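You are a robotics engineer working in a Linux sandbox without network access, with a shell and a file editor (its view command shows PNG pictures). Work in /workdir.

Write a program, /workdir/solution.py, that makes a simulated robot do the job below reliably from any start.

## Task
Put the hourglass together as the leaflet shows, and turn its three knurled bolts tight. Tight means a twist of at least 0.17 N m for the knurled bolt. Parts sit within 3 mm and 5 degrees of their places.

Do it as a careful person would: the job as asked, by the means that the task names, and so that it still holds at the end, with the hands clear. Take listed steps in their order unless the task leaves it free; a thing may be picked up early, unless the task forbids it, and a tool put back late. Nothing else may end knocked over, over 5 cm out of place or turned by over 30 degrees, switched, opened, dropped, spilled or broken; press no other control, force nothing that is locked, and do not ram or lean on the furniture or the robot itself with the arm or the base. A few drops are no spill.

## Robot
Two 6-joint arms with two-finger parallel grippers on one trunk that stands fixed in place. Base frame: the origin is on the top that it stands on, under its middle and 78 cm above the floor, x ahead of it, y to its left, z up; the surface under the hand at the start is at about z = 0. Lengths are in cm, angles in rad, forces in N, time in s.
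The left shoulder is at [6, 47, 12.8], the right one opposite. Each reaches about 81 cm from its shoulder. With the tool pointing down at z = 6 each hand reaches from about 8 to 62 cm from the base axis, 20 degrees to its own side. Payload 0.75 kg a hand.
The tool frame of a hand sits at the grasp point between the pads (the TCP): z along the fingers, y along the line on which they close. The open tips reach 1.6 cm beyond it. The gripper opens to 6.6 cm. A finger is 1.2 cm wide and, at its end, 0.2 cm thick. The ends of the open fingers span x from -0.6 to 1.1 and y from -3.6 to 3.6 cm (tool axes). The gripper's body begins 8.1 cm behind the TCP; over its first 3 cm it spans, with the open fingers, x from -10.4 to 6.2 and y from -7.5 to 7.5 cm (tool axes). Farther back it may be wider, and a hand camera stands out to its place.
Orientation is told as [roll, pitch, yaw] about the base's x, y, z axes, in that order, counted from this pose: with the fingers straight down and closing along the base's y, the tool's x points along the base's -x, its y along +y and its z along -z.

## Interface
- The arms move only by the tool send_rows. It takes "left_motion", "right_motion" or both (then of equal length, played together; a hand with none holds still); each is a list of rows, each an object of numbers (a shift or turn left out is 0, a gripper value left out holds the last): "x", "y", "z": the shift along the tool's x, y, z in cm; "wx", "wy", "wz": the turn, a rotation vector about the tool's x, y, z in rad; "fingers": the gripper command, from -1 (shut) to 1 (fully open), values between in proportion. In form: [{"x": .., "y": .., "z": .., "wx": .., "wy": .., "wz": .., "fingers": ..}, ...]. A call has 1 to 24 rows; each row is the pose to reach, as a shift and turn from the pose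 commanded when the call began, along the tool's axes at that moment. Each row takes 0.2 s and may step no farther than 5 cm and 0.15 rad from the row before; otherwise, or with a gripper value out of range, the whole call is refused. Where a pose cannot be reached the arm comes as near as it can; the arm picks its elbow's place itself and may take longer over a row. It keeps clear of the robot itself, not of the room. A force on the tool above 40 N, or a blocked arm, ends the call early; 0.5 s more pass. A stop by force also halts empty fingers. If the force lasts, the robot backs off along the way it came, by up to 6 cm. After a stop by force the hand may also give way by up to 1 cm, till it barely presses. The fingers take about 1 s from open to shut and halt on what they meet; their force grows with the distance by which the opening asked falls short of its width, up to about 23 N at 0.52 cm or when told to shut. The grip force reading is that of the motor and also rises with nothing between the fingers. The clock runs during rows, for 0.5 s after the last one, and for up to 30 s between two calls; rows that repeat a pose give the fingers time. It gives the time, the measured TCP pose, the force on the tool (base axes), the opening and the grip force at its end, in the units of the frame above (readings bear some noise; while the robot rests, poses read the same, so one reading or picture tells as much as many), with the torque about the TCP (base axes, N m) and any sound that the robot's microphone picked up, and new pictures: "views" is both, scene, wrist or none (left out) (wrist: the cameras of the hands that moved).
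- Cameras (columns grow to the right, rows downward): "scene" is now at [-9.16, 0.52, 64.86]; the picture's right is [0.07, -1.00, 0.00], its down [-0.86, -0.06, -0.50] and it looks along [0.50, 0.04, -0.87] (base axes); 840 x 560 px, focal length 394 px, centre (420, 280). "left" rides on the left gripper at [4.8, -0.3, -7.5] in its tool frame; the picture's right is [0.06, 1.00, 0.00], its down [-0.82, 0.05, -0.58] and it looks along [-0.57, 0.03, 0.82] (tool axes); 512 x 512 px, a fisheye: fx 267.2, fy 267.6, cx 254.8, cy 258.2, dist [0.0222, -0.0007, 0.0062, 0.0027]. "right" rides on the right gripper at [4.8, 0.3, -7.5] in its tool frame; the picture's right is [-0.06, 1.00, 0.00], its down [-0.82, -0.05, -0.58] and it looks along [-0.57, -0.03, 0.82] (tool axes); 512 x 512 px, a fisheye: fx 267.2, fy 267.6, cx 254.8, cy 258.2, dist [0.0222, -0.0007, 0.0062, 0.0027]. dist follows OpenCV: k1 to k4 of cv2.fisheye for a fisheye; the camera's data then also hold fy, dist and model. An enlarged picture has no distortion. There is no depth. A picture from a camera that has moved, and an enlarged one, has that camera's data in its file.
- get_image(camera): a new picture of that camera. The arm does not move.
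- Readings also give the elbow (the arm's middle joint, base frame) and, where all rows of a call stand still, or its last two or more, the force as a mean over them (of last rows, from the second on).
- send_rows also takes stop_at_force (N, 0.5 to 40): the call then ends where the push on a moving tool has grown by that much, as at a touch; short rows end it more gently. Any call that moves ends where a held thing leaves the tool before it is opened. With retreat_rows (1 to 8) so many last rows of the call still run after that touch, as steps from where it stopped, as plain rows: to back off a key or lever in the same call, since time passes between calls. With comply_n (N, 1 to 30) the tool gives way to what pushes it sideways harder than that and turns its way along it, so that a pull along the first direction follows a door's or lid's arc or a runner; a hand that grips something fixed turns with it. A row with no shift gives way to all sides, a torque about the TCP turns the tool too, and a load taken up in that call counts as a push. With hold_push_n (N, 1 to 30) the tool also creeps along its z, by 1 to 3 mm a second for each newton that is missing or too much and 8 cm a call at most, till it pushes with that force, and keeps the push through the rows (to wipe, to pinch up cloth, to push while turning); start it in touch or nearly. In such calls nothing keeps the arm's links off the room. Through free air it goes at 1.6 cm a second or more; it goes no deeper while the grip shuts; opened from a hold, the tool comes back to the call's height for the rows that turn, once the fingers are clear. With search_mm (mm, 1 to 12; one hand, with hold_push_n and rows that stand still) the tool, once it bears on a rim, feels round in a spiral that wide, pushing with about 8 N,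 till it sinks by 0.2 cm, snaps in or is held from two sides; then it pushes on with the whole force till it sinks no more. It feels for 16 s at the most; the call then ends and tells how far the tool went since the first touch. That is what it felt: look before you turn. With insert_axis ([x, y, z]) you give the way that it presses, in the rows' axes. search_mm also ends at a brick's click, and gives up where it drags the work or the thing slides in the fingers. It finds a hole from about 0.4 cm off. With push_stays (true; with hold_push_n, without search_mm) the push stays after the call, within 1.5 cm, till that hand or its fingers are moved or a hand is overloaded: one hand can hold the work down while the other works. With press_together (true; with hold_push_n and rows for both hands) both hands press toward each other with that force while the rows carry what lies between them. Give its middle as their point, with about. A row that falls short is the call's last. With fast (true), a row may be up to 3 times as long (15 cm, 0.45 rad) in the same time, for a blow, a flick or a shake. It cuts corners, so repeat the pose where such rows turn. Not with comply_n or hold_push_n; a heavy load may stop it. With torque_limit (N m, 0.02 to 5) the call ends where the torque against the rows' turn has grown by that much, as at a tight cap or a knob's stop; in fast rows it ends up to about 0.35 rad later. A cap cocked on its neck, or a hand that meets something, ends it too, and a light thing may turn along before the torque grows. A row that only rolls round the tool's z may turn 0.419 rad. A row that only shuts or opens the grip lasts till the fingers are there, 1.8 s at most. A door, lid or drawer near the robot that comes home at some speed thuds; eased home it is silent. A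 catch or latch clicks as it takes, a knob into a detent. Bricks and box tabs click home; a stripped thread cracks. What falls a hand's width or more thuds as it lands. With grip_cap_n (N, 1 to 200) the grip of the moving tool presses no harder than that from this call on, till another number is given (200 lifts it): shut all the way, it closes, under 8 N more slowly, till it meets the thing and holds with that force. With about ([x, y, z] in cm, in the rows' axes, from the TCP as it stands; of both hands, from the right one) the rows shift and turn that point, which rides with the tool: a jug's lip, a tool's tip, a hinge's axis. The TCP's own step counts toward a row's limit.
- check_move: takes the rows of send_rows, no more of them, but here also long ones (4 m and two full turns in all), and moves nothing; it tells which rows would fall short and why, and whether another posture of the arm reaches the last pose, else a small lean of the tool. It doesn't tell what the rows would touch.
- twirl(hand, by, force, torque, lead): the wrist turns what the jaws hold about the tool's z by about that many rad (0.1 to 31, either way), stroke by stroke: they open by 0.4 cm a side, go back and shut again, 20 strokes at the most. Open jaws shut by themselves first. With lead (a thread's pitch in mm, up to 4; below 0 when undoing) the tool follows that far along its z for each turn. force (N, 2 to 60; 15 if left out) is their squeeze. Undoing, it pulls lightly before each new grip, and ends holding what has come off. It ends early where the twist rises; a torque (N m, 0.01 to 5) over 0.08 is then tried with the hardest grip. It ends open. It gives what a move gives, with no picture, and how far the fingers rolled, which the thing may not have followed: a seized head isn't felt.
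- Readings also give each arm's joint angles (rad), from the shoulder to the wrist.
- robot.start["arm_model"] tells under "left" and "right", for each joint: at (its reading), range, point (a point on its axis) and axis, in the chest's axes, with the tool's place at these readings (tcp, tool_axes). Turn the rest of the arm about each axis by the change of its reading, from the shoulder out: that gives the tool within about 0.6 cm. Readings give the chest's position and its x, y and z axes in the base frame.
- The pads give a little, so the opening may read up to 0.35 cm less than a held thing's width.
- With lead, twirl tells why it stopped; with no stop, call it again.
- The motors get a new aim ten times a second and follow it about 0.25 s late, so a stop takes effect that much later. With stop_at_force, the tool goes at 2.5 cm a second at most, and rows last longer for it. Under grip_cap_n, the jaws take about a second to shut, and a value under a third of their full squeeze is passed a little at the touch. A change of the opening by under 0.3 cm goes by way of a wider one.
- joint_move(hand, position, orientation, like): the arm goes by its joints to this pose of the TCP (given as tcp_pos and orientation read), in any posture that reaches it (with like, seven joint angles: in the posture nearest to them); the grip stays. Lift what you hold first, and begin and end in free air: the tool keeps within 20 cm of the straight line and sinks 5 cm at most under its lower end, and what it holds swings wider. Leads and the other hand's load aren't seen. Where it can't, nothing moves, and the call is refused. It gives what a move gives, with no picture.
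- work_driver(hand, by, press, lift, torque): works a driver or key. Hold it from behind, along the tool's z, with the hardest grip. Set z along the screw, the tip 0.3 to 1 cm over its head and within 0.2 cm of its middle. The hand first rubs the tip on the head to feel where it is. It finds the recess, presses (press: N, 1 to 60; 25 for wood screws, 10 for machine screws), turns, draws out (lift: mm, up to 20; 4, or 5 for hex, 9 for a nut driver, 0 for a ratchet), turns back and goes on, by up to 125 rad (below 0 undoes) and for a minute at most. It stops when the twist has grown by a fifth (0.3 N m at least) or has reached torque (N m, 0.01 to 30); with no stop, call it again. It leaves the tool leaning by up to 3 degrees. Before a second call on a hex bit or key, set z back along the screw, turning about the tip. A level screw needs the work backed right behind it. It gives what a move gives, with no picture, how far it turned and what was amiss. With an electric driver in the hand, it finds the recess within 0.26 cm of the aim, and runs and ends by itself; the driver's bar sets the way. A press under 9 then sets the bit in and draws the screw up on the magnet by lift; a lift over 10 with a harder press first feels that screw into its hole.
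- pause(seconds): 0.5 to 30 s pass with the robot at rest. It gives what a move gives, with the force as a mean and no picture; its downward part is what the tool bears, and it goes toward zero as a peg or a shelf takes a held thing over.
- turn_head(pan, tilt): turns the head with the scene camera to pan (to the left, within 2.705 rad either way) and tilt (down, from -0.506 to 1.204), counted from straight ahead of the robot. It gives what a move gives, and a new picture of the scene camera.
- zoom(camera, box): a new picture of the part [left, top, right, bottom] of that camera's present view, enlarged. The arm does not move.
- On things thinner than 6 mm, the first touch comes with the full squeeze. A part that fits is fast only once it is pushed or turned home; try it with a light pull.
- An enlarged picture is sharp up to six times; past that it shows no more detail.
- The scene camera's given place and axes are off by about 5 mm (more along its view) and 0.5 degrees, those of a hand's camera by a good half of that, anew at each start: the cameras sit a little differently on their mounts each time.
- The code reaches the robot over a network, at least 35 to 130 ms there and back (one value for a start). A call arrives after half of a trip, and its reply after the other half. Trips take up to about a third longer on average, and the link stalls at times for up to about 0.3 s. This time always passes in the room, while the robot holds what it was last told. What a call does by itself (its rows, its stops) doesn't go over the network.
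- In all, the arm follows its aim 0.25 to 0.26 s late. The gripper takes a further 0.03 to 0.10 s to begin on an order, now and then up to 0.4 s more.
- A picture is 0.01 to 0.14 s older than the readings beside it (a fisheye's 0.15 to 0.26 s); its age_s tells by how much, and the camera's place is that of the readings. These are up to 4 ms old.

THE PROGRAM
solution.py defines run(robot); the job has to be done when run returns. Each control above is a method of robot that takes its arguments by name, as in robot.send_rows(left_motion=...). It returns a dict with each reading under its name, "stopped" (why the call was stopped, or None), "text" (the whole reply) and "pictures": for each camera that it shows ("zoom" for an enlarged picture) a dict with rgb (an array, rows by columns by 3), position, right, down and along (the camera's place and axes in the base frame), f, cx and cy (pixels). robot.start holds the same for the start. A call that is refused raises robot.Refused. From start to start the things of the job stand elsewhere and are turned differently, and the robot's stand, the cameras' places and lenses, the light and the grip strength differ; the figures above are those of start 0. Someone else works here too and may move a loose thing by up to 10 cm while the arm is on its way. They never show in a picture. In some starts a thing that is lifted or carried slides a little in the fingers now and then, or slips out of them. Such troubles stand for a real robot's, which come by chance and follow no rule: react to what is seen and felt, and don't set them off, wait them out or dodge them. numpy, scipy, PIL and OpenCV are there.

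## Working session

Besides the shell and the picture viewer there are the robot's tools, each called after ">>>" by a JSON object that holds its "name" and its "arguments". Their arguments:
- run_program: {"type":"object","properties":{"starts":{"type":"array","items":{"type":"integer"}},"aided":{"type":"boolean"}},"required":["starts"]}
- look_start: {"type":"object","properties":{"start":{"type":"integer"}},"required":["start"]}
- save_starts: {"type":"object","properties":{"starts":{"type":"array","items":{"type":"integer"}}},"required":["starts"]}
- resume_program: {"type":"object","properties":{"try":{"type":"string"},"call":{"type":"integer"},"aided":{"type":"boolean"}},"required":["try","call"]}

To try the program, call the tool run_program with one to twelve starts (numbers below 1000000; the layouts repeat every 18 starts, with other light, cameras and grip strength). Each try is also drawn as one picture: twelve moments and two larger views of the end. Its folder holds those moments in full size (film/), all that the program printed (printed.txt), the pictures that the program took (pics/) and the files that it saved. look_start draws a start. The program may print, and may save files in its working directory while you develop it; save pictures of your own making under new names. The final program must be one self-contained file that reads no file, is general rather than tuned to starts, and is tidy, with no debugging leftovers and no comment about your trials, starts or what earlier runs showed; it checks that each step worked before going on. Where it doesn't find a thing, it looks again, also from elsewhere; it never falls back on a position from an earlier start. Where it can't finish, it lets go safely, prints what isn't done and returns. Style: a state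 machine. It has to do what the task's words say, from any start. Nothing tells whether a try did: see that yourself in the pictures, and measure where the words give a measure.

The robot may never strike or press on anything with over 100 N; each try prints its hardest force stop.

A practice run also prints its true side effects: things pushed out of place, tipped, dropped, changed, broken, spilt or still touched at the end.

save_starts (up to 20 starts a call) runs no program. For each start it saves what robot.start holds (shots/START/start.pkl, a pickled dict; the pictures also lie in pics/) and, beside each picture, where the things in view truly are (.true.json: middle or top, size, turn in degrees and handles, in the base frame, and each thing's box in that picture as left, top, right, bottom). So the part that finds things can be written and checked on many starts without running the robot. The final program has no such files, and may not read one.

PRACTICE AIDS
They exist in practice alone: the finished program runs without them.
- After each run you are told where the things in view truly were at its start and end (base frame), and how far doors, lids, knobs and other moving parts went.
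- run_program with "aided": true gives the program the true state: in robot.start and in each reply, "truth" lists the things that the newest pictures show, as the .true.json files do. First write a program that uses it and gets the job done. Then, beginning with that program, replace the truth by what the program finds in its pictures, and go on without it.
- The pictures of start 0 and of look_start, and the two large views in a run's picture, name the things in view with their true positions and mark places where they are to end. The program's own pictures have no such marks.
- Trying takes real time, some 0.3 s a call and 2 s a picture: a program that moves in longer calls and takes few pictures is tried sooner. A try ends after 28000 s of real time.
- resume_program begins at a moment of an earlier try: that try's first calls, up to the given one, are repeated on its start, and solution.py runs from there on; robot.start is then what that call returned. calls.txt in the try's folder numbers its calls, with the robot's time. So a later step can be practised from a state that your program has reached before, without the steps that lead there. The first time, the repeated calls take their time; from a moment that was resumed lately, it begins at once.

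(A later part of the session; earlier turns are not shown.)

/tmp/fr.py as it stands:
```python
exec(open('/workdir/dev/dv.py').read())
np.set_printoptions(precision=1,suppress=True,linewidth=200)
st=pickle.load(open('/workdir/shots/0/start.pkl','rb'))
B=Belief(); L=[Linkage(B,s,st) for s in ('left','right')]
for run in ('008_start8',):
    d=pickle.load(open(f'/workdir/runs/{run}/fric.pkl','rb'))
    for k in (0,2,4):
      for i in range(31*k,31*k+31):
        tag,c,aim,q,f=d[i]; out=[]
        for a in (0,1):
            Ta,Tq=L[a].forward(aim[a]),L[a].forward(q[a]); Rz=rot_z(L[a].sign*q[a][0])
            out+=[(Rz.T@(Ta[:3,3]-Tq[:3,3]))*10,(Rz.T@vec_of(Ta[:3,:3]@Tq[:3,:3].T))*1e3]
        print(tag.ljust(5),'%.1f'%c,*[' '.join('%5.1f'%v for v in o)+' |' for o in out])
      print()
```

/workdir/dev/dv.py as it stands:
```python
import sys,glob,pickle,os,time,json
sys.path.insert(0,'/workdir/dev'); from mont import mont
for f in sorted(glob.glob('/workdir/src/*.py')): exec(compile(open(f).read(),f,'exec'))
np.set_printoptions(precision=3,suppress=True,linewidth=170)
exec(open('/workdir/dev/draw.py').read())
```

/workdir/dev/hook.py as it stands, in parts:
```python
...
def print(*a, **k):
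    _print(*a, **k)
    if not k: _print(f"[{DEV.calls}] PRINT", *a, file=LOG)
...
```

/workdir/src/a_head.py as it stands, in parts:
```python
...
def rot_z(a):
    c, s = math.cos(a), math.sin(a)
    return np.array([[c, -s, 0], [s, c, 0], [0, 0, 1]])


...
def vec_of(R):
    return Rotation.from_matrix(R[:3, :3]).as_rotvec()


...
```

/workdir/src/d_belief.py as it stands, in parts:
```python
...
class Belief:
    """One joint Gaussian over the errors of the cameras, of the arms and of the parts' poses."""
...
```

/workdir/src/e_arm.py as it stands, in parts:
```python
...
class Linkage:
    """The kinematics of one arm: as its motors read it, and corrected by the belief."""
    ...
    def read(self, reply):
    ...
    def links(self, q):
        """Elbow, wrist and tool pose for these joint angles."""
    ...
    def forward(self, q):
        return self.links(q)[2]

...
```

```bash
cd /workdir; sed -i "s/008_start8/008_start0/; s/for k in (0,2,4)/for k in (2,3)/" /tmp/fr.py; python3 /tmp/fr.py; grep -n -i "reach\|stopped" runs/008_start0/log.txt | head; head -c 600 runs/008_start0/calls.txt
```

```text
big   87.9   3.6   0.2   2.8 |  -4.9 -10.4   4.9 |   3.3  -0.1   4.5 |   2.4 -14.5  -4.2 |
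big   89.7   2.5   0.9   4.4 |  -1.0 -20.5   3.4 |   2.9  -0.0   7.5 |  -3.9 -18.3   0.8 |
big   91.5  -1.3   0.9  -0.4 |   1.0  -1.7  -0.1 |  -0.3   1.6  -0.1 |   2.0   4.6  -0.8 |
hold  92.7  -1.2   0.8   0.6 |   1.6  -6.1   1.3 |  -0.0   1.6   0.3 |   2.7   2.7  -0.8 |
hold  95.5  -1.0   1.0   1.1 |   1.3  -7.0   1.3 |   0.4   1.4   1.2 |   2.7  -0.4  -1.0 |
stair 96.7   1.0   1.4   8.8 |   0.9 -31.8   1.3 |   3.0  -0.7   8.8 |   1.9 -27.7  -2.4 |
stair 97.9   1.7   1.3  16.1 |   0.8 -49.3   1.8 |   2.8  -0.6  13.9 |   2.5 -40.8  -2.4 |
stair 99.1   1.1   0.2  19.5 |   3.2 -56.0   2.2 |   1.4  -0.3  17.6 |  -0.6 -51.9  -1.2 |
stair 100.3   1.0   0.4  18.8 |   4.1 -53.6   2.3 |   0.9  -0.9  15.9 |   1.9 -45.0  -3.8 |
stair 101.5   1.0   0.5  18.0 |  -1.8 -51.7   3.1 |   1.0  -1.3  18.1 |  -2.5 -51.1  -4.3 |
stair 102.7   0.9  -1.2  17.9 |   0.5 -54.9   3.6 |  -0.6  -1.0  17.0 |  -0.5 -50.4  -3.0 |
stair 104.0   0.4   0.6  18.1 |   6.3 -48.4   3.9 |   0.1  -0.5  19.1 |   1.1 -55.1  -1.1 |
stair 105.2   0.7   1.2  20.6 |   5.4 -59.7   4.8 |  -0.4   0.2  18.2 |   1.8 -44.9  -0.4 |
stair 106.4  -1.0  -1.2  12.1 |  -0.6 -31.8   3.6 |  -0.3   2.2  10.5 |   5.2 -25.7   0.8 |
stair 107.5  -1.3  -2.0   5.3 |  -3.4  -9.4   4.1 |   0.7   1.8   5.8 |   5.9 -10.6  -0.4 |
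stair 108.7  -0.1  -1.2   2.3 |  -1.9   0.6   2.5 |   1.3   0.9   2.5 |   3.8  -1.9  -2.2 |
stair 109.9  -0.0  -1.7   2.0 |  -3.4  -0.9   4.1 |   0.7  -0.1   1.6 |   3.6   1.3  -1.8 |
stair 111.1   0.2   0.2   1.0 |  -4.4   0.8   4.3 |  -0.2   0.9   1.2 |   1.7  -0.2  -1.1 |
stair 112.3   0.4  -0.2   0.8 |  -5.6  -4.8   3.8 |  -0.7   0.5   2.7 |   4.0  -0.1  -3.8 |
stair 113.5   0.2  -0.6   0.0 |  -2.2   1.9   3.1 |  -0.7   1.1   1.2 |   2.3  -1.2  -5.4 |
stair 114.7  -0.2  -1.6   1.2 |  -3.0   1.8   2.8 |   0.3   1.3   1.6 |   4.2  -2.0   0.2 |
rand  115.9   2.3   2.6   9.8 |   2.3 -31.5  -3.2 |   3.4  -1.1  12.5 |  -1.7 -35.6  -1.0 |
rand  117.3  -0.0   2.5  19.7 |   1.4 -53.7   1.5 |   0.6   0.3  19.5 |   2.0 -48.3   0.0 |
rand  118.7  -1.4  -1.2   0.1 |  -3.9   0.6  -4.1 |   0.1   2.1   0.3 |   4.5   1.9   2.3 |
rand  120.1   0.5   1.0  15.0 |   0.8 -44.7  -3.1 |   0.4  -1.0  13.6 |  -1.0 -38.4  -0.3 |
rand  121.3  -0.9   1.2   0.7 |  -0.7   1.2   2.7 |  -1.4  -0.4   1.2 |   2.4  -3.5  -0.7 |
rand  122.5  -1.6  -0.3  17.2 |  -0.2 -44.9   0.7 |  -2.0   0.9  14.7 |   4.9 -41.1   1.1 |
rand  123.7  -2.1   0.4  17.3 |   1.6 -41.3   2.2 |  -3.0  -1.1  14.8 |   5.4 -32.6  -6.1 |
rand  124.8  -1.4  -0.7   2.3 |   3.8  -4.7  -2.1 |  -0.8   0.2   1.8 |  -0.5  -2.5   0.2 |
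rand  126.0  -0.4   0.4   1.5 |   0.2  -7.1   1.2 |  -1.4  -0.8   0.8 |   2.7  -0.7  -2.1 |
rand  127.4  -0.9  -2.3  18.8 |  -0.8 -46.1  -3.8 |  -0.3   0.6  19.3 |  -1.3 -49.0  -0.0 |

big   128.8   3.1   0.3   6.5 |  -1.9 -24.7  -5.3 |   3.4   1.2   8.0 |   2.6 -23.4  -0.3 |
big   130.6   0.2   4.1   5.4 |   2.6 -19.6  -1.0 |   0.8  -0.2   8.1 |   1.1 -26.9  -3.9 |
big   132.4  -2.5  -2.4  -1.0 |  -5.3   3.1  -2.8 |   2.7   1.9   4.7 |   6.1  -5.1   1.0 |
hold  133.6  -2.4  -2.4  -0.2 |  -3.8   1.5  -1.1 |   2.8   1.8   5.2 |   6.1  -5.1   1.0 |
hold  136.4  -2.1  -2.2   0.9 |  -3.3  -2.8  -0.3 |   3.1   1.7   6.0 |   5.6  -9.5   0.3 |
stair 137.6  -0.3   0.7   9.9 |   2.7 -25.5  -0.6 |   4.9  -0.2  14.7 |  -1.1 -30.3  -0.4 |
stair 138.8   0.0   2.3  17.7 |   3.6 -43.3   1.7 |   3.4  -2.0  18.6 |  -0.1 -42.0  -2.1 |
stair 140.0  -0.7   1.8  23.0 |   0.6 -55.3   1.6 |   2.6  -0.0  24.7 |   2.2 -54.4  -1.4 |
stair 141.2  -0.8   1.1  24.4 |   3.2 -54.5   2.9 |   2.8  -0.1  27.0 |  -1.8 -60.4  -3.2 |
stair 142.3  -0.3   2.0  26.5 |  -0.1 -63.0   6.7 |   0.9  -0.9  27.0 |   0.8 -59.5  -3.9 |
stair 143.5  -1.4   1.1  23.8 |   1.2 -52.7   3.2 |   0.5  -1.1  26.2 |  -2.0 -60.5  -5.0 |
stair 144.7  -2.6   0.8  24.2 |   2.0 -52.8   2.8 |  -0.5  -0.2  25.4 |  -1.0 -57.7  -1.2 |
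stair 146.1  -2.9   1.6  22.6 |   1.1 -46.5   2.7 |  -2.0  -2.0  25.0 |  -0.7 -57.1  -1.6 |
stair 147.3  -2.4  -1.7  14.9 |  -4.2 -29.8   2.3 |  -1.5   0.9  18.3 |   4.7 -38.2  -0.7 |
stair 148.5  -1.5  -2.2   7.4 |  -5.5 -15.7   0.3 |  -0.5   1.1  12.3 |   7.6 -23.5  -0.8 |
stair 149.7  -0.6  -2.0   2.5 |  -4.5  -3.5   1.7 |   1.0   2.0   6.7 |   9.8 -12.2  -0.8 |
stair 150.9  -0.4  -0.6   3.9 |  -0.1 -10.6  -0.3 |   0.8   2.1   1.6 |   7.0  -0.6   0.0 |
stair 152.1   0.4  -0.2   2.1 |  -1.9  -4.6  -1.7 |   0.1   2.8   2.7 |   6.9  -4.8  -1.3 |
stair 153.2  -0.6  -1.0   1.4 |  -4.4  -1.3  -1.1 |   0.3   2.2   2.5 |   5.3  -1.0  -1.5 |
stair 154.4  -0.6  -1.8  -0.5 |  -8.3   2.6  -4.4 |   1.4   2.7   2.5 |   5.3  -2.7  -1.5 |
stair 155.6   0.6  -1.5   3.1 |   0.6 -11.6   0.1 |   0.9   1.2   3.7 |   5.7  -4.1  -2.0 |
rand  157.0  -0.4   1.2  27.3 |   0.9 -66.2   4.5 |   1.4  -2.2  27.0 |  -1.1 -61.8   3.3 |
rand  158.4  -2.8  -0.0  21.4 |   0.1 -42.5  -1.7 |  -2.8   0.6  20.8 |  -0.7 -40.7   0.7 |
rand  159.8   4.1   2.0   6.1 |   2.4 -29.2   1.3 |   4.6  -1.0   7.8 |  -0.1 -19.8   0.2 |
rand  161.2  -2.8   1.4  21.3 |   2.3 -42.1   1.9 |  -2.9  -1.6  20.4 |   4.3 -36.5  -5.1 |
rand  162.4   0.4  -2.4   4.0 |   1.8 -11.4  -4.6 |   1.5   1.9   3.6 |  -3.1 -13.0   3.8 |
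rand  163.6   0.9  -0.1   3.4 |  -5.8  -8.6   7.0 |   3.4  -0.0   6.4 |   5.5 -21.5  -5.0 |
rand  165.0  -2.2  -1.0  22.1 |  -2.8 -48.4   7.5 |  -0.2  -0.5  22.3 |   3.4 -48.1  -3.1 |
rand  166.2   1.1  -3.4   8.7 |  -1.3 -22.4  -9.5 |   3.3   1.6   9.7 |   2.5 -23.0   3.0 |
rand  167.4  -2.3  -0.8  23.9 |   1.0 -49.1   2.0 |  -0.2  -0.8  23.8 |   2.9 -49.7  -5.2 |
rand  168.8  -0.7  -1.2   0.5 |  -1.6   1.3  -6.9 |  -0.7   0.9   0.9 |   0.9  -2.2   5.2 |

1 1.8 s joint_move
2 3.4 s joint_move
3 5.2 s send_rows
4 7.6 s send_rows
5 9.4 s send_rows
6 10.6 s send_rows
7 13.4 s send_rows
8 14.6 s send_rows
9 15.8 s send_rows
10 16.9 s send_rows
11 18.1 s send_rows
12 19.3 s send_rows
13 20.5 s send_rows
14 21.7 s send_rows
15 22.9 s send_rows
16 24.1 s send_rows
17 25.3 s send_rows
18 26.5 s send_rows
19 27.7 s send_rows
20 28.9 s send_rows
21 30.1 s send_rows
22 31.2 s send_rows
23 32.4 s send_rows
24 33.8 s send_rows
25 35.2 s send_rows
26 36.4 s send_rows
27 37.8 s send_rows
28 39.0 s send_rows
29 40.4 s send_rows
30 41.6 s send_rows
31 42.8 s se
```

```bash
cd /workdir; cat > /tmp/fr2.py <<'E'
exec(open('/workdir/dev/dv.py').read())
np.set_printoptions(precision=1,suppress=True,linewidth=200)
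st=pickle.load(open('/workdir/shots/0/start.pkl','rb'))
B=Belief(); L=[Linkage(B,s,st) for s in ('left','right')]
for j in range(6):
  print('joint',j)
  for run in ('008_start0','008_start8'):
    d=pickle.load(open(f'/workdir/runs/{run}/fric.pkl','rb'))
    for a in (0,1):
      row=[]
      for k in range(6):
        up,dn=[],[]
        for i in range(31*k+2,31*k+31):
            tag,c,aim,q,f=d[i]
            if tag=='hold': continue
            dq=q[a][j]-d[i-1][3][a][j]; da=aim[a][j]-d[i-1][2][a][j]
            if abs(dq)>0.003 and dq*da>0: (up if dq>0 else dn).append((aim[a][j]-q[a][j])*1e3)
        row.append('%5.1f/%5.1f (%3.1f %3.1f)'%(np.median(up),np.median(dn),np.std(up),np.std(dn)))
      print(run[-1],a,' '.join(row))
for k in range(6):
    q=d[31*k+8][2][1]; e,w,T=L[1].links(q); s=L[1].shoulder; u=rot_z(q[0])[:,0]
    print(q.round(2).tolist(), 'elbow %.1f wrist %.1f tcp %.1f'%((e-s)@u,(w-s)@u,(T[:3,3]-s)@u))
E
python3 /tmp/fr2.py
```

```text
joint 0
0 0  -1.1/ -2.4 (3.6 5.2)  -2.4/ -3.5 (3.6 4.6)   0.7/ -1.9 (2.5 3.2)   1.1/ -1.3 (1.8 1.7)   3.9/ -1.6 (1.6 1.0)   2.4/ -4.3 (1.9 1.5)
0 1  -0.7/ -3.6 (5.1 2.8)  -1.5/ -3.2 (3.0 2.8)   0.7/ -1.9 (1.6 1.3)   1.5/ -0.8 (1.8 1.7)   0.8/ -2.6 (2.1 1.7)   2.4/ -1.4 (1.6 2.1)
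8 0   1.3/  0.4 (2.8 3.4)   1.0/ -3.1 (1.4 2.5)   0.5/ -3.0 (1.4 1.9)   3.1/ -1.1 (1.7 1.0)   1.5/ -1.3 (1.9 1.0)   0.7/ -2.8 (1.5 1.1)
8 1  -0.4/ -2.6 (4.6 3.4)   4.6/  0.0 (1.9 2.1)   0.3/ -3.3 (1.6 1.5)   3.0/ -1.9 (1.4 1.0)   1.8/ -3.3 (1.1 1.3)   0.4/ -4.4 (1.9 1.6)
joint 1
0 0   3.6/-17.3 (1.6 2.4)   3.3/-28.3 (4.1 1.2)  -1.8/-36.5 (2.6 2.2)  -4.4/-42.0 (2.6 2.7)  -8.4/-52.4 (4.0 4.6)  -3.3/-39.2 (5.1 3.2)
0 1   4.0/-16.7 (2.4 2.7)   2.3/-21.8 (2.3 2.1)  -1.1/-34.7 (3.4 2.5)  -0.8/-39.3 (3.0 2.4)  -4.7/-41.6 (3.9 4.1)   2.5/-38.3 (5.1 3.7)
8 0   2.3/-20.1 (2.2 2.2)   3.0/-28.5 (2.7 2.0)  -0.3/-36.1 (2.8 2.5)  -4.4/-46.5 (2.8 2.3)  -2.9/-46.2 (2.0 2.7)   0.2/-41.7 (2.1 2.6)
8 1   4.8/-16.4 (2.4 2.3)   2.2/-27.0 (1.6 3.1)  -1.2/-35.3 (2.9 1.4)  -1.4/-41.0 (2.7 2.5)  -4.3/-50.8 (1.2 1.5)  -2.0/-42.0 (2.5 2.1)
joint 2
0 0  -2.3/-15.2 (2.8 2.2)  -1.8/ -9.2 (3.4 1.9)  -2.0/ -9.1 (4.3 1.8)   0.9/ -3.6 (3.9 3.0)  -4.4/ -7.1 (9.0 9.4)   0.7/-11.2 (8.5 4.5)
0 1   0.5/-12.5 (2.0 1.4)  -3.6/-12.8 (3.9 3.0)  -3.6/-10.2 (4.8 4.3)  -8.1/-19.0 (5.5 6.0) -13.0/-21.6 (4.9 4.5)  -8.4/ -9.9 (8.7 6.8)
8 0  -0.5/-11.3 (2.3 2.0)  -2.4/-12.9 (2.3 2.2)  -3.5/-12.9 (3.8 2.3)  -1.3/ -9.2 (5.6 3.1)  -6.2/-12.1 (4.0 3.5)  -4.9/-10.5 (5.7 3.2)
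8 1  -1.2/-15.3 (2.6 1.4)  -3.1/-12.4 (2.3 2.5)   0.4/-11.5 (3.2 2.2)  -3.7/-13.8 (3.6 3.4)  -6.4/-12.7 (4.7 5.1)   0.4/ -5.2 (4.0 3.7)
joint 3
0 0   0.8/  0.1 (2.2 2.0)   1.4/  1.5 (2.7 2.4)   0.5/  0.1 (1.6 3.0)   3.0/ -0.8 (2.4 1.3)   3.0/  0.6 (2.5 2.8)   2.2/ -0.3 (1.6 1.3)
0 1   3.6/  1.8 (2.3 1.7)   3.2/  2.8 (1.9 2.7)   2.7/  1.9 (2.0 1.4)   4.0/  1.2 (1.2 1.6)   3.1/  1.4 (1.9 2.1)   1.9/  2.7 (1.2 2.8)
8 0   2.6/ -2.2 (2.2 2.7)   5.4/  0.3 (2.6 2.1)   3.2/  1.1 (2.2 1.7)   1.8/  3.8 (1.4 2.5)   3.3/  0.3 (4.2 2.9)   4.7/  1.5 (2.4 2.8)
8 1   1.1/ -0.7 (2.7 1.9)   0.1/  0.2 (2.2 2.7)   2.5/  2.6 (1.6 1.7)   2.4/  1.2 (1.9 3.4)   3.7/  2.8 (2.3 3.4)   4.2/  3.0 (2.2 2.5)
joint 4
0 0   3.5/ -4.8 (3.6 1.5)   3.7/ -5.6 (3.0 2.5)  -0.0/ -8.4 (3.3 1.9)  -2.6/ -7.6 (3.1 3.9)  -1.0/ -7.4 (4.0 5.7)  -2.2/ -7.5 (3.9 5.1)
0 1   0.7/ -4.7 (1.9 2.5)   0.6/ -3.0 (3.3 3.0)   2.5/ -6.0 (2.9 3.4)   4.0/ -3.5 (3.6 5.1)   2.1/  0.6 (4.1 3.3)  -1.2/ -6.1 (5.5 4.4)
8 0   1.2/ -2.7 (2.5 1.5)   3.2/ -3.6 (2.4 2.7)   3.4/ -3.6 (2.1 3.0)  -1.2/ -6.5 (3.7 2.7)  -2.1/ -2.6 (2.6 3.5)  -2.4/ -7.3 (4.2 2.7)
8 1   4.9/ -5.4 (2.4 2.2)   5.0/ -5.2 (2.4 2.0)  -0.6/ -6.8 (2.7 1.9)   1.0/ -3.7 (3.0 2.1)   0.8/ -6.8 (3.7 4.1)  -1.2/ -7.0 (2.4 4.0)
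joint 5
0 0   2.6/  1.6 (4.3 4.4)   0.7/  0.9 (2.9 4.8)   1.0/  1.6 (3.2 5.6)   0.3/  0.6 (4.6 2.9)   1.1/ -1.0 (4.4 2.7)   0.1/ -1.6 (2.6 2.4)
0 1  -1.8/ -2.6 (3.6 3.6)  -4.0/ -4.7 (2.6 4.0)   0.9/ -0.2 (2.3 1.6)   2.8/  0.4 (2.0 4.6)   3.9/  2.7 (3.7 3.8)  -0.2/ -0.1 (3.3 3.7)
8 0   0.7/  0.9 (3.7 4.8)   0.1/  1.8 (1.9 2.1)  -1.0/  1.1 (1.6 2.4)   1.4/  2.4 (2.6 2.4)  -1.6/  0.5 (2.6 1.9)   0.1/ -1.1 (1.4 2.6)
8 1   0.6/ -0.1 (4.7 3.0)   2.8/  1.2 (0.9 2.1)  -1.1/ -1.7 (1.4 4.2)  -0.1/ -0.2 (3.0 2.5)  -1.1/ -0.7 (2.6 2.2)  -1.9/ -2.3 (2.8 2.4)
[0.19, -0.59, 2.14, 0.07, 1.4, -0.37] elbow -11.8 wrist 18.2 tcp 22.0
[0.18, -0.31, 1.98, 0.11, 1.19, -0.39] elbow -3.4 wrist 26.4 tcp 31.9
[0.2, 0.02, 1.64, 0.11, 1.2, -0.37] elbow 6.5 wrist 36.4 tcp 42.0
[0.19, 0.27, 1.34, 0.17, 1.12, -0.4] elbow 13.8 wrist 43.8 tcp 51.9
[0.17, 0.51, 1.02, 0.29, 0.97, -0.46] elbow 19.9 wrist 49.8 tcp 61.8
[0.17, 0.18, 1.13, 0.2, 1.32, -0.38] elbow 11.2 wrist 40.1 tcp 49.9
```

```bash
cd /workdir; cat > /tmp/fr3.py <<'E'
exec(open('/workdir/dev/dv.py').read())
from scipy.optimize import minimize
np.set_printoptions(precision=2,suppress=True,linewidth=200)
st=pickle.load(open('/workdir/shots/0/start.pkl','rb'))
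B=Belief(); L=[Linkage(B,s,st) for s in ('left','right')]
D=[pickle.load(open(f'/workdir/runs/{run}/fric.pkl','rb')) for run in ('008_start0','008_start8')]
S=[]
for d in D:
  for a in (0,1):
    rows=[]
    for tag,c,aim,q,f in d:
        e,w,T=L[a].links(q[a]); s=L[a].shoulder; u=rot_z(L[a].sign*q[a][0]); 
        J=np.array([np.r_[u.T@(L[a].forward(q[a]+x)[:3,3]-T[:3,3]),u.T@vec_of(L[a].forward(q[a]+x)[:3,:3]@T[:3,:3].T)]*1e4 for x in np.eye(6)*1e-4]).T
        rows.append((tag,aim[a],q[a],(w-s)@u[:,0],(T[:3,3]-w)@u[:,0],J))
    S.append(rows)
def sim(p,out=False):
    g=p[0]; E=[]
    for rows in S:
        bias=np.zeros(6)
        for i in range(1,len(rows)):
            tag,aim,q,w,h,J=rows[i]; prev=rows[i-1][2]
            sag=np.array([p[1],p[2]+p[3]*w/30,p[4],p[5],p[6]+p[7]*h/10,p[8]])*1e-3+bias
            drag=np.abs(np.array([p[9],p[10]+p[11]*w/30,p[12],p[13],p[14],p[15]]))*1e-3
            pred=np.clip(prev,aim-sag-drag,aim-sag+drag)
            e=q-pred; bias=p[16]*(bias-g*e*(tag!='big'))
            if tag in('stair','rand'): E.append(J@e)
    E=np.array(E)*[10,10,10,1e3,1e3,1e3]
    return E if out else np.sum(np.sqrt((E**2).mean(0))*[1,1,.5,.1,.1,.05])
p0=np.array([.5,-.5,4.2,-18.3,-7.5,2,-2,0,0,1.7,5.3,10,5,.6,3.3,.3,.95])
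for g in (0,.2,.4,.6,.8,1): p=p0.copy(); p[0]=g; print(g,sim(p,1).std(0))
r=minimize(sim,p0,method='BFGS',options=dict(maxiter=25,eps=2e-2)); print(r.x,sim(r.x,1).std(0))
E
time python3 /tmp/fr3.py
```

```text
0 [0.79 0.82 1.36 2.53 3.87 2.52]
0.2 [0.71 0.77 1.24 2.51 3.73 2.49]
0.4 [0.68 0.76 1.23 2.58 3.78 2.51]
0.6 [0.68 0.76 1.24 2.7  3.91 2.6 ]
0.8 [0.7  0.78 1.27 2.86 4.11 2.73]
1 [0.73 0.82 1.33 3.07 4.4  2.93]
[  0.61  -0.38   4.44 -18.35  -7.37   1.56  -1.69  -0.37  -0.22   2.44   5.21   9.49   5.92   1.37   2.92   1.91   0.7 ] [0.67 0.64 1.12 2.22 3.57 2.13]
real	0m7.904s
user	0m7.941s
sys	0m0.072s
```

```bash
cd /workdir; grep -E "STATE|TROUBLE" runs/007_start0/log.txt | awk '{printf "%s %s %s %s cpu%s; ", $1,$2,$4,$6,$8} END{print ""}'; sed -n '/STATE approach step 3/,$p' runs/007_start0/log.txt | cut -c1-170 | head -70
```

```text
[0 0s] find_base 0 cpu0; [5 5s] calibrate 0 cpu0; [32 62s] survey 0 cpu2; [32 62s] choose 0 cpu3; [32 62s] approach 0 cpu3; [43 79s] grip 0 cpu4; [46 82s] carry 0 cpu4; [49 93s] align 0 cpu4; [66 102s] insert 0 cpu6; [69 104s] release 0 cpu6; [73 108s] choose 1 cpu6; [73 108s] approach 1 cpu7; [82 120s] grip 1 cpu7; [85 123s] carry 1 cpu7; [87 130s] align 1 cpu8; [104 139s] insert 1 cpu10; [107 142s] release 1 cpu10; [111 146s] choose 2 cpu10; [111 146s] approach 2 cpu10; [120 159s] grip 2 cpu11; [123 162s] carry 2 cpu11; [126 172s] align 2 cpu12; [143 182s] insert 2 cpu14; [146 184s] release 2 cpu15; [150 188s] choose 3 cpu15; [150 188s] approach 3 cpu16; [159 201s] grip 3 cpu16; [162 204s] carry 3 cpu16; [165 214s] align 3 cpu17; [176 220s] insert 3 cpu18; [179 223s] release 3 cpu18; [180 225s] the arm cpureach; 
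[150 188s] STATE approach step 3 cpu 16 left pillar 1
[151 193s]   move l n=14 tip [28.22 17.97 18.06] err [-0.05 -0.03  0.7 ] dq [ -1. -18.  -1.   5.  -3.  -5.] F [ 1.3 -2.2  1.3] gap 3.44 0.0
[152 193s]   see l pillar 1: True n 169 sup 0.79 sur 1.3 dbt 8.7 off [0.53 0.3  0.04] [ 0.002  0.011 -0.   ]
[153 195s]   move l n=3 tip [28.82 18.4  15.62] err [-0.01  0.1   0.04] dq [ 1. -2. -0. -4.  4.  6.] F [0.  0.4 1.8] gap 3.44 0.1
[154 195s]   see l pillar 1: True n 165 sup 0.75 sur 0.7 dbt 1.1 off [ 0.02 -0.    0.04] [ 0.    -0.001  0.   ]
[155 197s]   move l n=4 tip [28.83 18.35 11.3 ] err [-0.01  0.04 -0.31] dq [-2.  6.  4.  3. -5. -5.] F [-0.4 -0.2  1.8] gap 3.44 0.0
[156 198s]   move l n=1 tip [28.71 18.38 12.08] err [-0.12  0.07  0.49] dq [  4. -12.  -3.  -5.  12.   7.] F [ 0.7 -0.5 -1.7] gap 3.44 0.0
[157 199s]   move l n=1 tip [28.71 18.22 11.73] err [-0.12 -0.08  0.14] dq [  0.  -4.  -0.   9.   1. -11.] F [-1.5  0.2  0.8] gap 3.44 0.0
[158 199s]   see l pillar 1: True n 163 sup 0.83 sur 1.7 dbt 1.9 off [-0.01  0.02  0.11] [ 0.    -0.002 -0.   ]
[159 201s]   move l n=1 tip [28.8  18.35 11.65] err [0.01 0.   0.02] dq [-2. -1.  0.  3. -1. -3.] F [ 0.3 -0.3  1.9] gap 3.44 0.1
[159 201s] STATE grip step 3 cpu 16 left pillar 1
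[160 202s]   fingers l 0.00 -> 1.65 f 23.1 shift [-0.01  0.01 -0.02]
[161 204s]   move l n=6 tip [28.69 18.37 15.34] err [-0.11  0.02  0.09] dq [ 6. -7.  5. -7. -4. 12.] F [ 0.8  0.  -2.7] gap 1.65 23.0
[162 204s]   see l pillar 1: True n 118 sup 0.88 sur 0.5 dbt 4.0 off [-0.   -0.01  0.05] [ 0.005  0.002 -0.   ]
[162 204s] STATE carry step 3 cpu 16 left pillar 1
[164 211s]   move l n=23 tip [32.91 -4.74 13.84] err [ 0.07  0.08 -0.45] dq [-2.  6.  4.  1. -0.  0.] F [-0.6  1.6 -0.5] gap 1.65 23.0
[165 214s]   move r n=9 tip [ 39.29 -12.39   9.15] err [ 0.13 -0.19  0.08] dq [-5. -4.  5.  1. -2. -5.] F [1.4 0.  1.4] gap 6.6 0.0
[165 214s] STATE align step 3 cpu 17 left pillar 1
[166 214s]   see l base 1: True n 124 sup 0.86 sur 2.0 dbt 3.4 off [-0.11 -0.16 -0.08] [-0.002  0.001 -0.001]
[166 214s]   see l pillar 1: True n 67 sup 0.58 sur 0.7 dbt 1.1 off [-0.    0.02  0.02] [ 0.002 -0.    -0.   ]
[167 214s]   see r base 1: True n 189 sup 0.89 sur 0.8 dbt 2.7 off [ 0.03 -0.    0.02] [-0.001 -0.    -0.001]
[167 214s]   see r pillar 1: True n 113 sup 0.96 sur 0.6 dbt 1.1 off [-0.01  0.02  0.02] [-0.002 -0.003  0.001]
[167 214s]   MISS [0.119 0.346 2.12 ] lean [ 0.001 -0.014]  [True, True]
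[168 216s]   move l n=4 tip [32.79 -4.95 12.44] err [-0.09 -0.05 -0.75] dq [-1. 15. -6.  8.  3. -8.] F [ 1.2 -2.9 -0.5] gap 1.65 23.3
[169 216s]   see l base 1: True n 111 sup 0.95 sur 0.6 dbt 1.9 off [-0.02 -0.02  0.02] [-0.     0.001 -0.001]
[169 216s]   see l pillar 1: False n 76 sup 0.18 sur 0.4 dbt 1.1 off [-0.    0.01  0.  ] [ 0.001  0.001 -0.   ]
[170 216s]   see r base 1: True n 180 sup 0.87 sur 0.4 dbt 1.3 off [ 0.   -0.    0.01] [-0.  0. -0.]
[170 216s]   see r pillar 1: True n 113 sup 0.90 sur 0.5 dbt 1.2 off [-0.01  0.02  0.  ] [ 0.001 -0.001  0.   ]
[170 216s]   MISS [-0.229  0.078  0.722] lean [ 0.015 -0.014]  [False, True]
[171 218s]   move l n=2 tip [32.93 -4.95 12.54] err [ 0.02 -0.05 -0.67] dq [ -0.  21. -18.   0.  10.   3.] F [ 1.3 -1.5 -1.1] gap 1.65 23.1
[172 218s]   see l base 1: True n 113 sup 0.91 sur 0.5 dbt 1.4 off [-0.02 -0.   -0.01] [0.    0.001 0.   ]
[172 218s]   see l pillar 1: False n 71 sup 0.21 sur 0.3 dbt 1.3 off [-0.01  0.    0.01] [ 0.     0.001 -0.   ]
[173 218s]   see r base 1: True n 182 sup 0.86 sur 0.6 dbt 1.3 off [0.03 0.01 0.01] [-0.    -0.    -0.001]
[173 218s]   see r pillar 1: True n 114 sup 0.92 sur 0.4 dbt 1.2 off [-0.    0.02 -0.  ] [ 0.002 -0.001  0.   ]
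[173 218s]   MISS [-0.035  0.066  0.841] lean [ 0.008 -0.012]  [False, True]
[174 220s]   move l n=3 tip [32.95 -4.98 12.2 ] err [ 0.04 -0.07 -0.45] dq [-1.  8. -1.  2. -3. -1.] F [ 3.8 -8.8  2.4] gap 1.65 23.1
[175 220s]   see l base 1: True n 112 sup 0.91 sur 0.7 dbt 1.9 off [-0.02 -0.03  0.  ] [-0.001  0.    -0.001]
[175 220s]   see l pillar 1: False n 76 sup 0.17 sur 0.4 dbt 1.4 off [-0.   -0.    0.01] [-0.002  0.002 -0.   ]
[176 220s]   see r base 1: True n 177 sup 0.85 sur 0.6 dbt 1.3 off [-0.02 -0.02  0.  ] [-0.001  0.     0.   ]
[176 220s]   see r pillar 1: True n 104 sup 0.99 sur 0.3 dbt 1.2 off [ 0.    0.02 -0.  ] [ 0.002 -0.001  0.   ]
[176 220s]   MISS [-0.005  0.002  0.49 ] lean [ 0.006 -0.006]  [False, True]
[176 220s] STATE insert step 3 cpu 18 left pillar 1
[177 223s]   move l n=5 tip [32.92 -4.9  11.71] err [0.02 0.02 0.15] dq [  0. -10.  15.  -3. -11.   6.] F [ 2.2 -3.6  0.3] gap 1.65 22.9
[178 223s]   see l base 1: True n 113 sup 0.92 sur 0.7 dbt 2.2 off [-0.05 -0.01 -0.02] [0.    0.001 0.   ]
[178 223s]   see l pillar 1: False n 85 sup 0.15 sur 0.7 dbt 1.4 off [-0.    0.01  0.02] [ 0.003  0.003 -0.   ]
[179 223s]   see r base 1: True n 164 sup 0.88 sur 0.4 dbt 1.3 off [ 0.01 -0.01 -0.  ] [-0.001 -0.    -0.   ]
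[179 223s]   see r pillar 1: True n 102 sup 0.95 sur 0.8 dbt 1.2 off [-0.02  0.03 -0.  ] [0.004 0.003 0.   ]
[179 223s]   MISS [ 0.026 -0.049  0.014] lean [0.001 0.006]  [False, True]
[179 223s] STATE release step 3 cpu 18 left pillar 1
[180 225s]   fingers l 2.98 -> 2.95 f 0.2 shift [-0.02 -0.03  0.31]
[180 225s] TROUBLE the left arm cannot reach
[180 225s] Traceback (most recent call last):
  File "solution.py", line 1568, in run
    else: _run(robot)
          ~~~~^^^^^^^
  File "solution.py", line 1465, in run
    Job(robot).run()
    ~~~~~~~~~~~~~~^^
  File "solution.py", line 1298, in run
    self.state = getattr(self, self.state)()
                 ~~~~~~~~~~~~~~~~~~~~~~~~~^^
  File "solution.py", line 1548, in g
    try: r = f(self)
             ~^^^^^^
  File "solution.py", line 1458, in release
    arm.glide(shifted(arm.at(), UP * (part.kind.shape.height - part.kind.grip.point[2] + 2)), pace=0.8)
    ~~~~~~~~~^^^^^^^^^^^^^^^^^^^^^^^^^^^^^^^^^^^^^^^^^^^^^^^^^^^^^^^^^^^^^^^^^^^^^^^^^^^^^^^^^^^^^^^^^^
  File "solution.py", line 900, in glide
    raise Trouble(f"the {self.side} arm cannot reach")
<run_path>.Trouble: the left arm cannot reach
```

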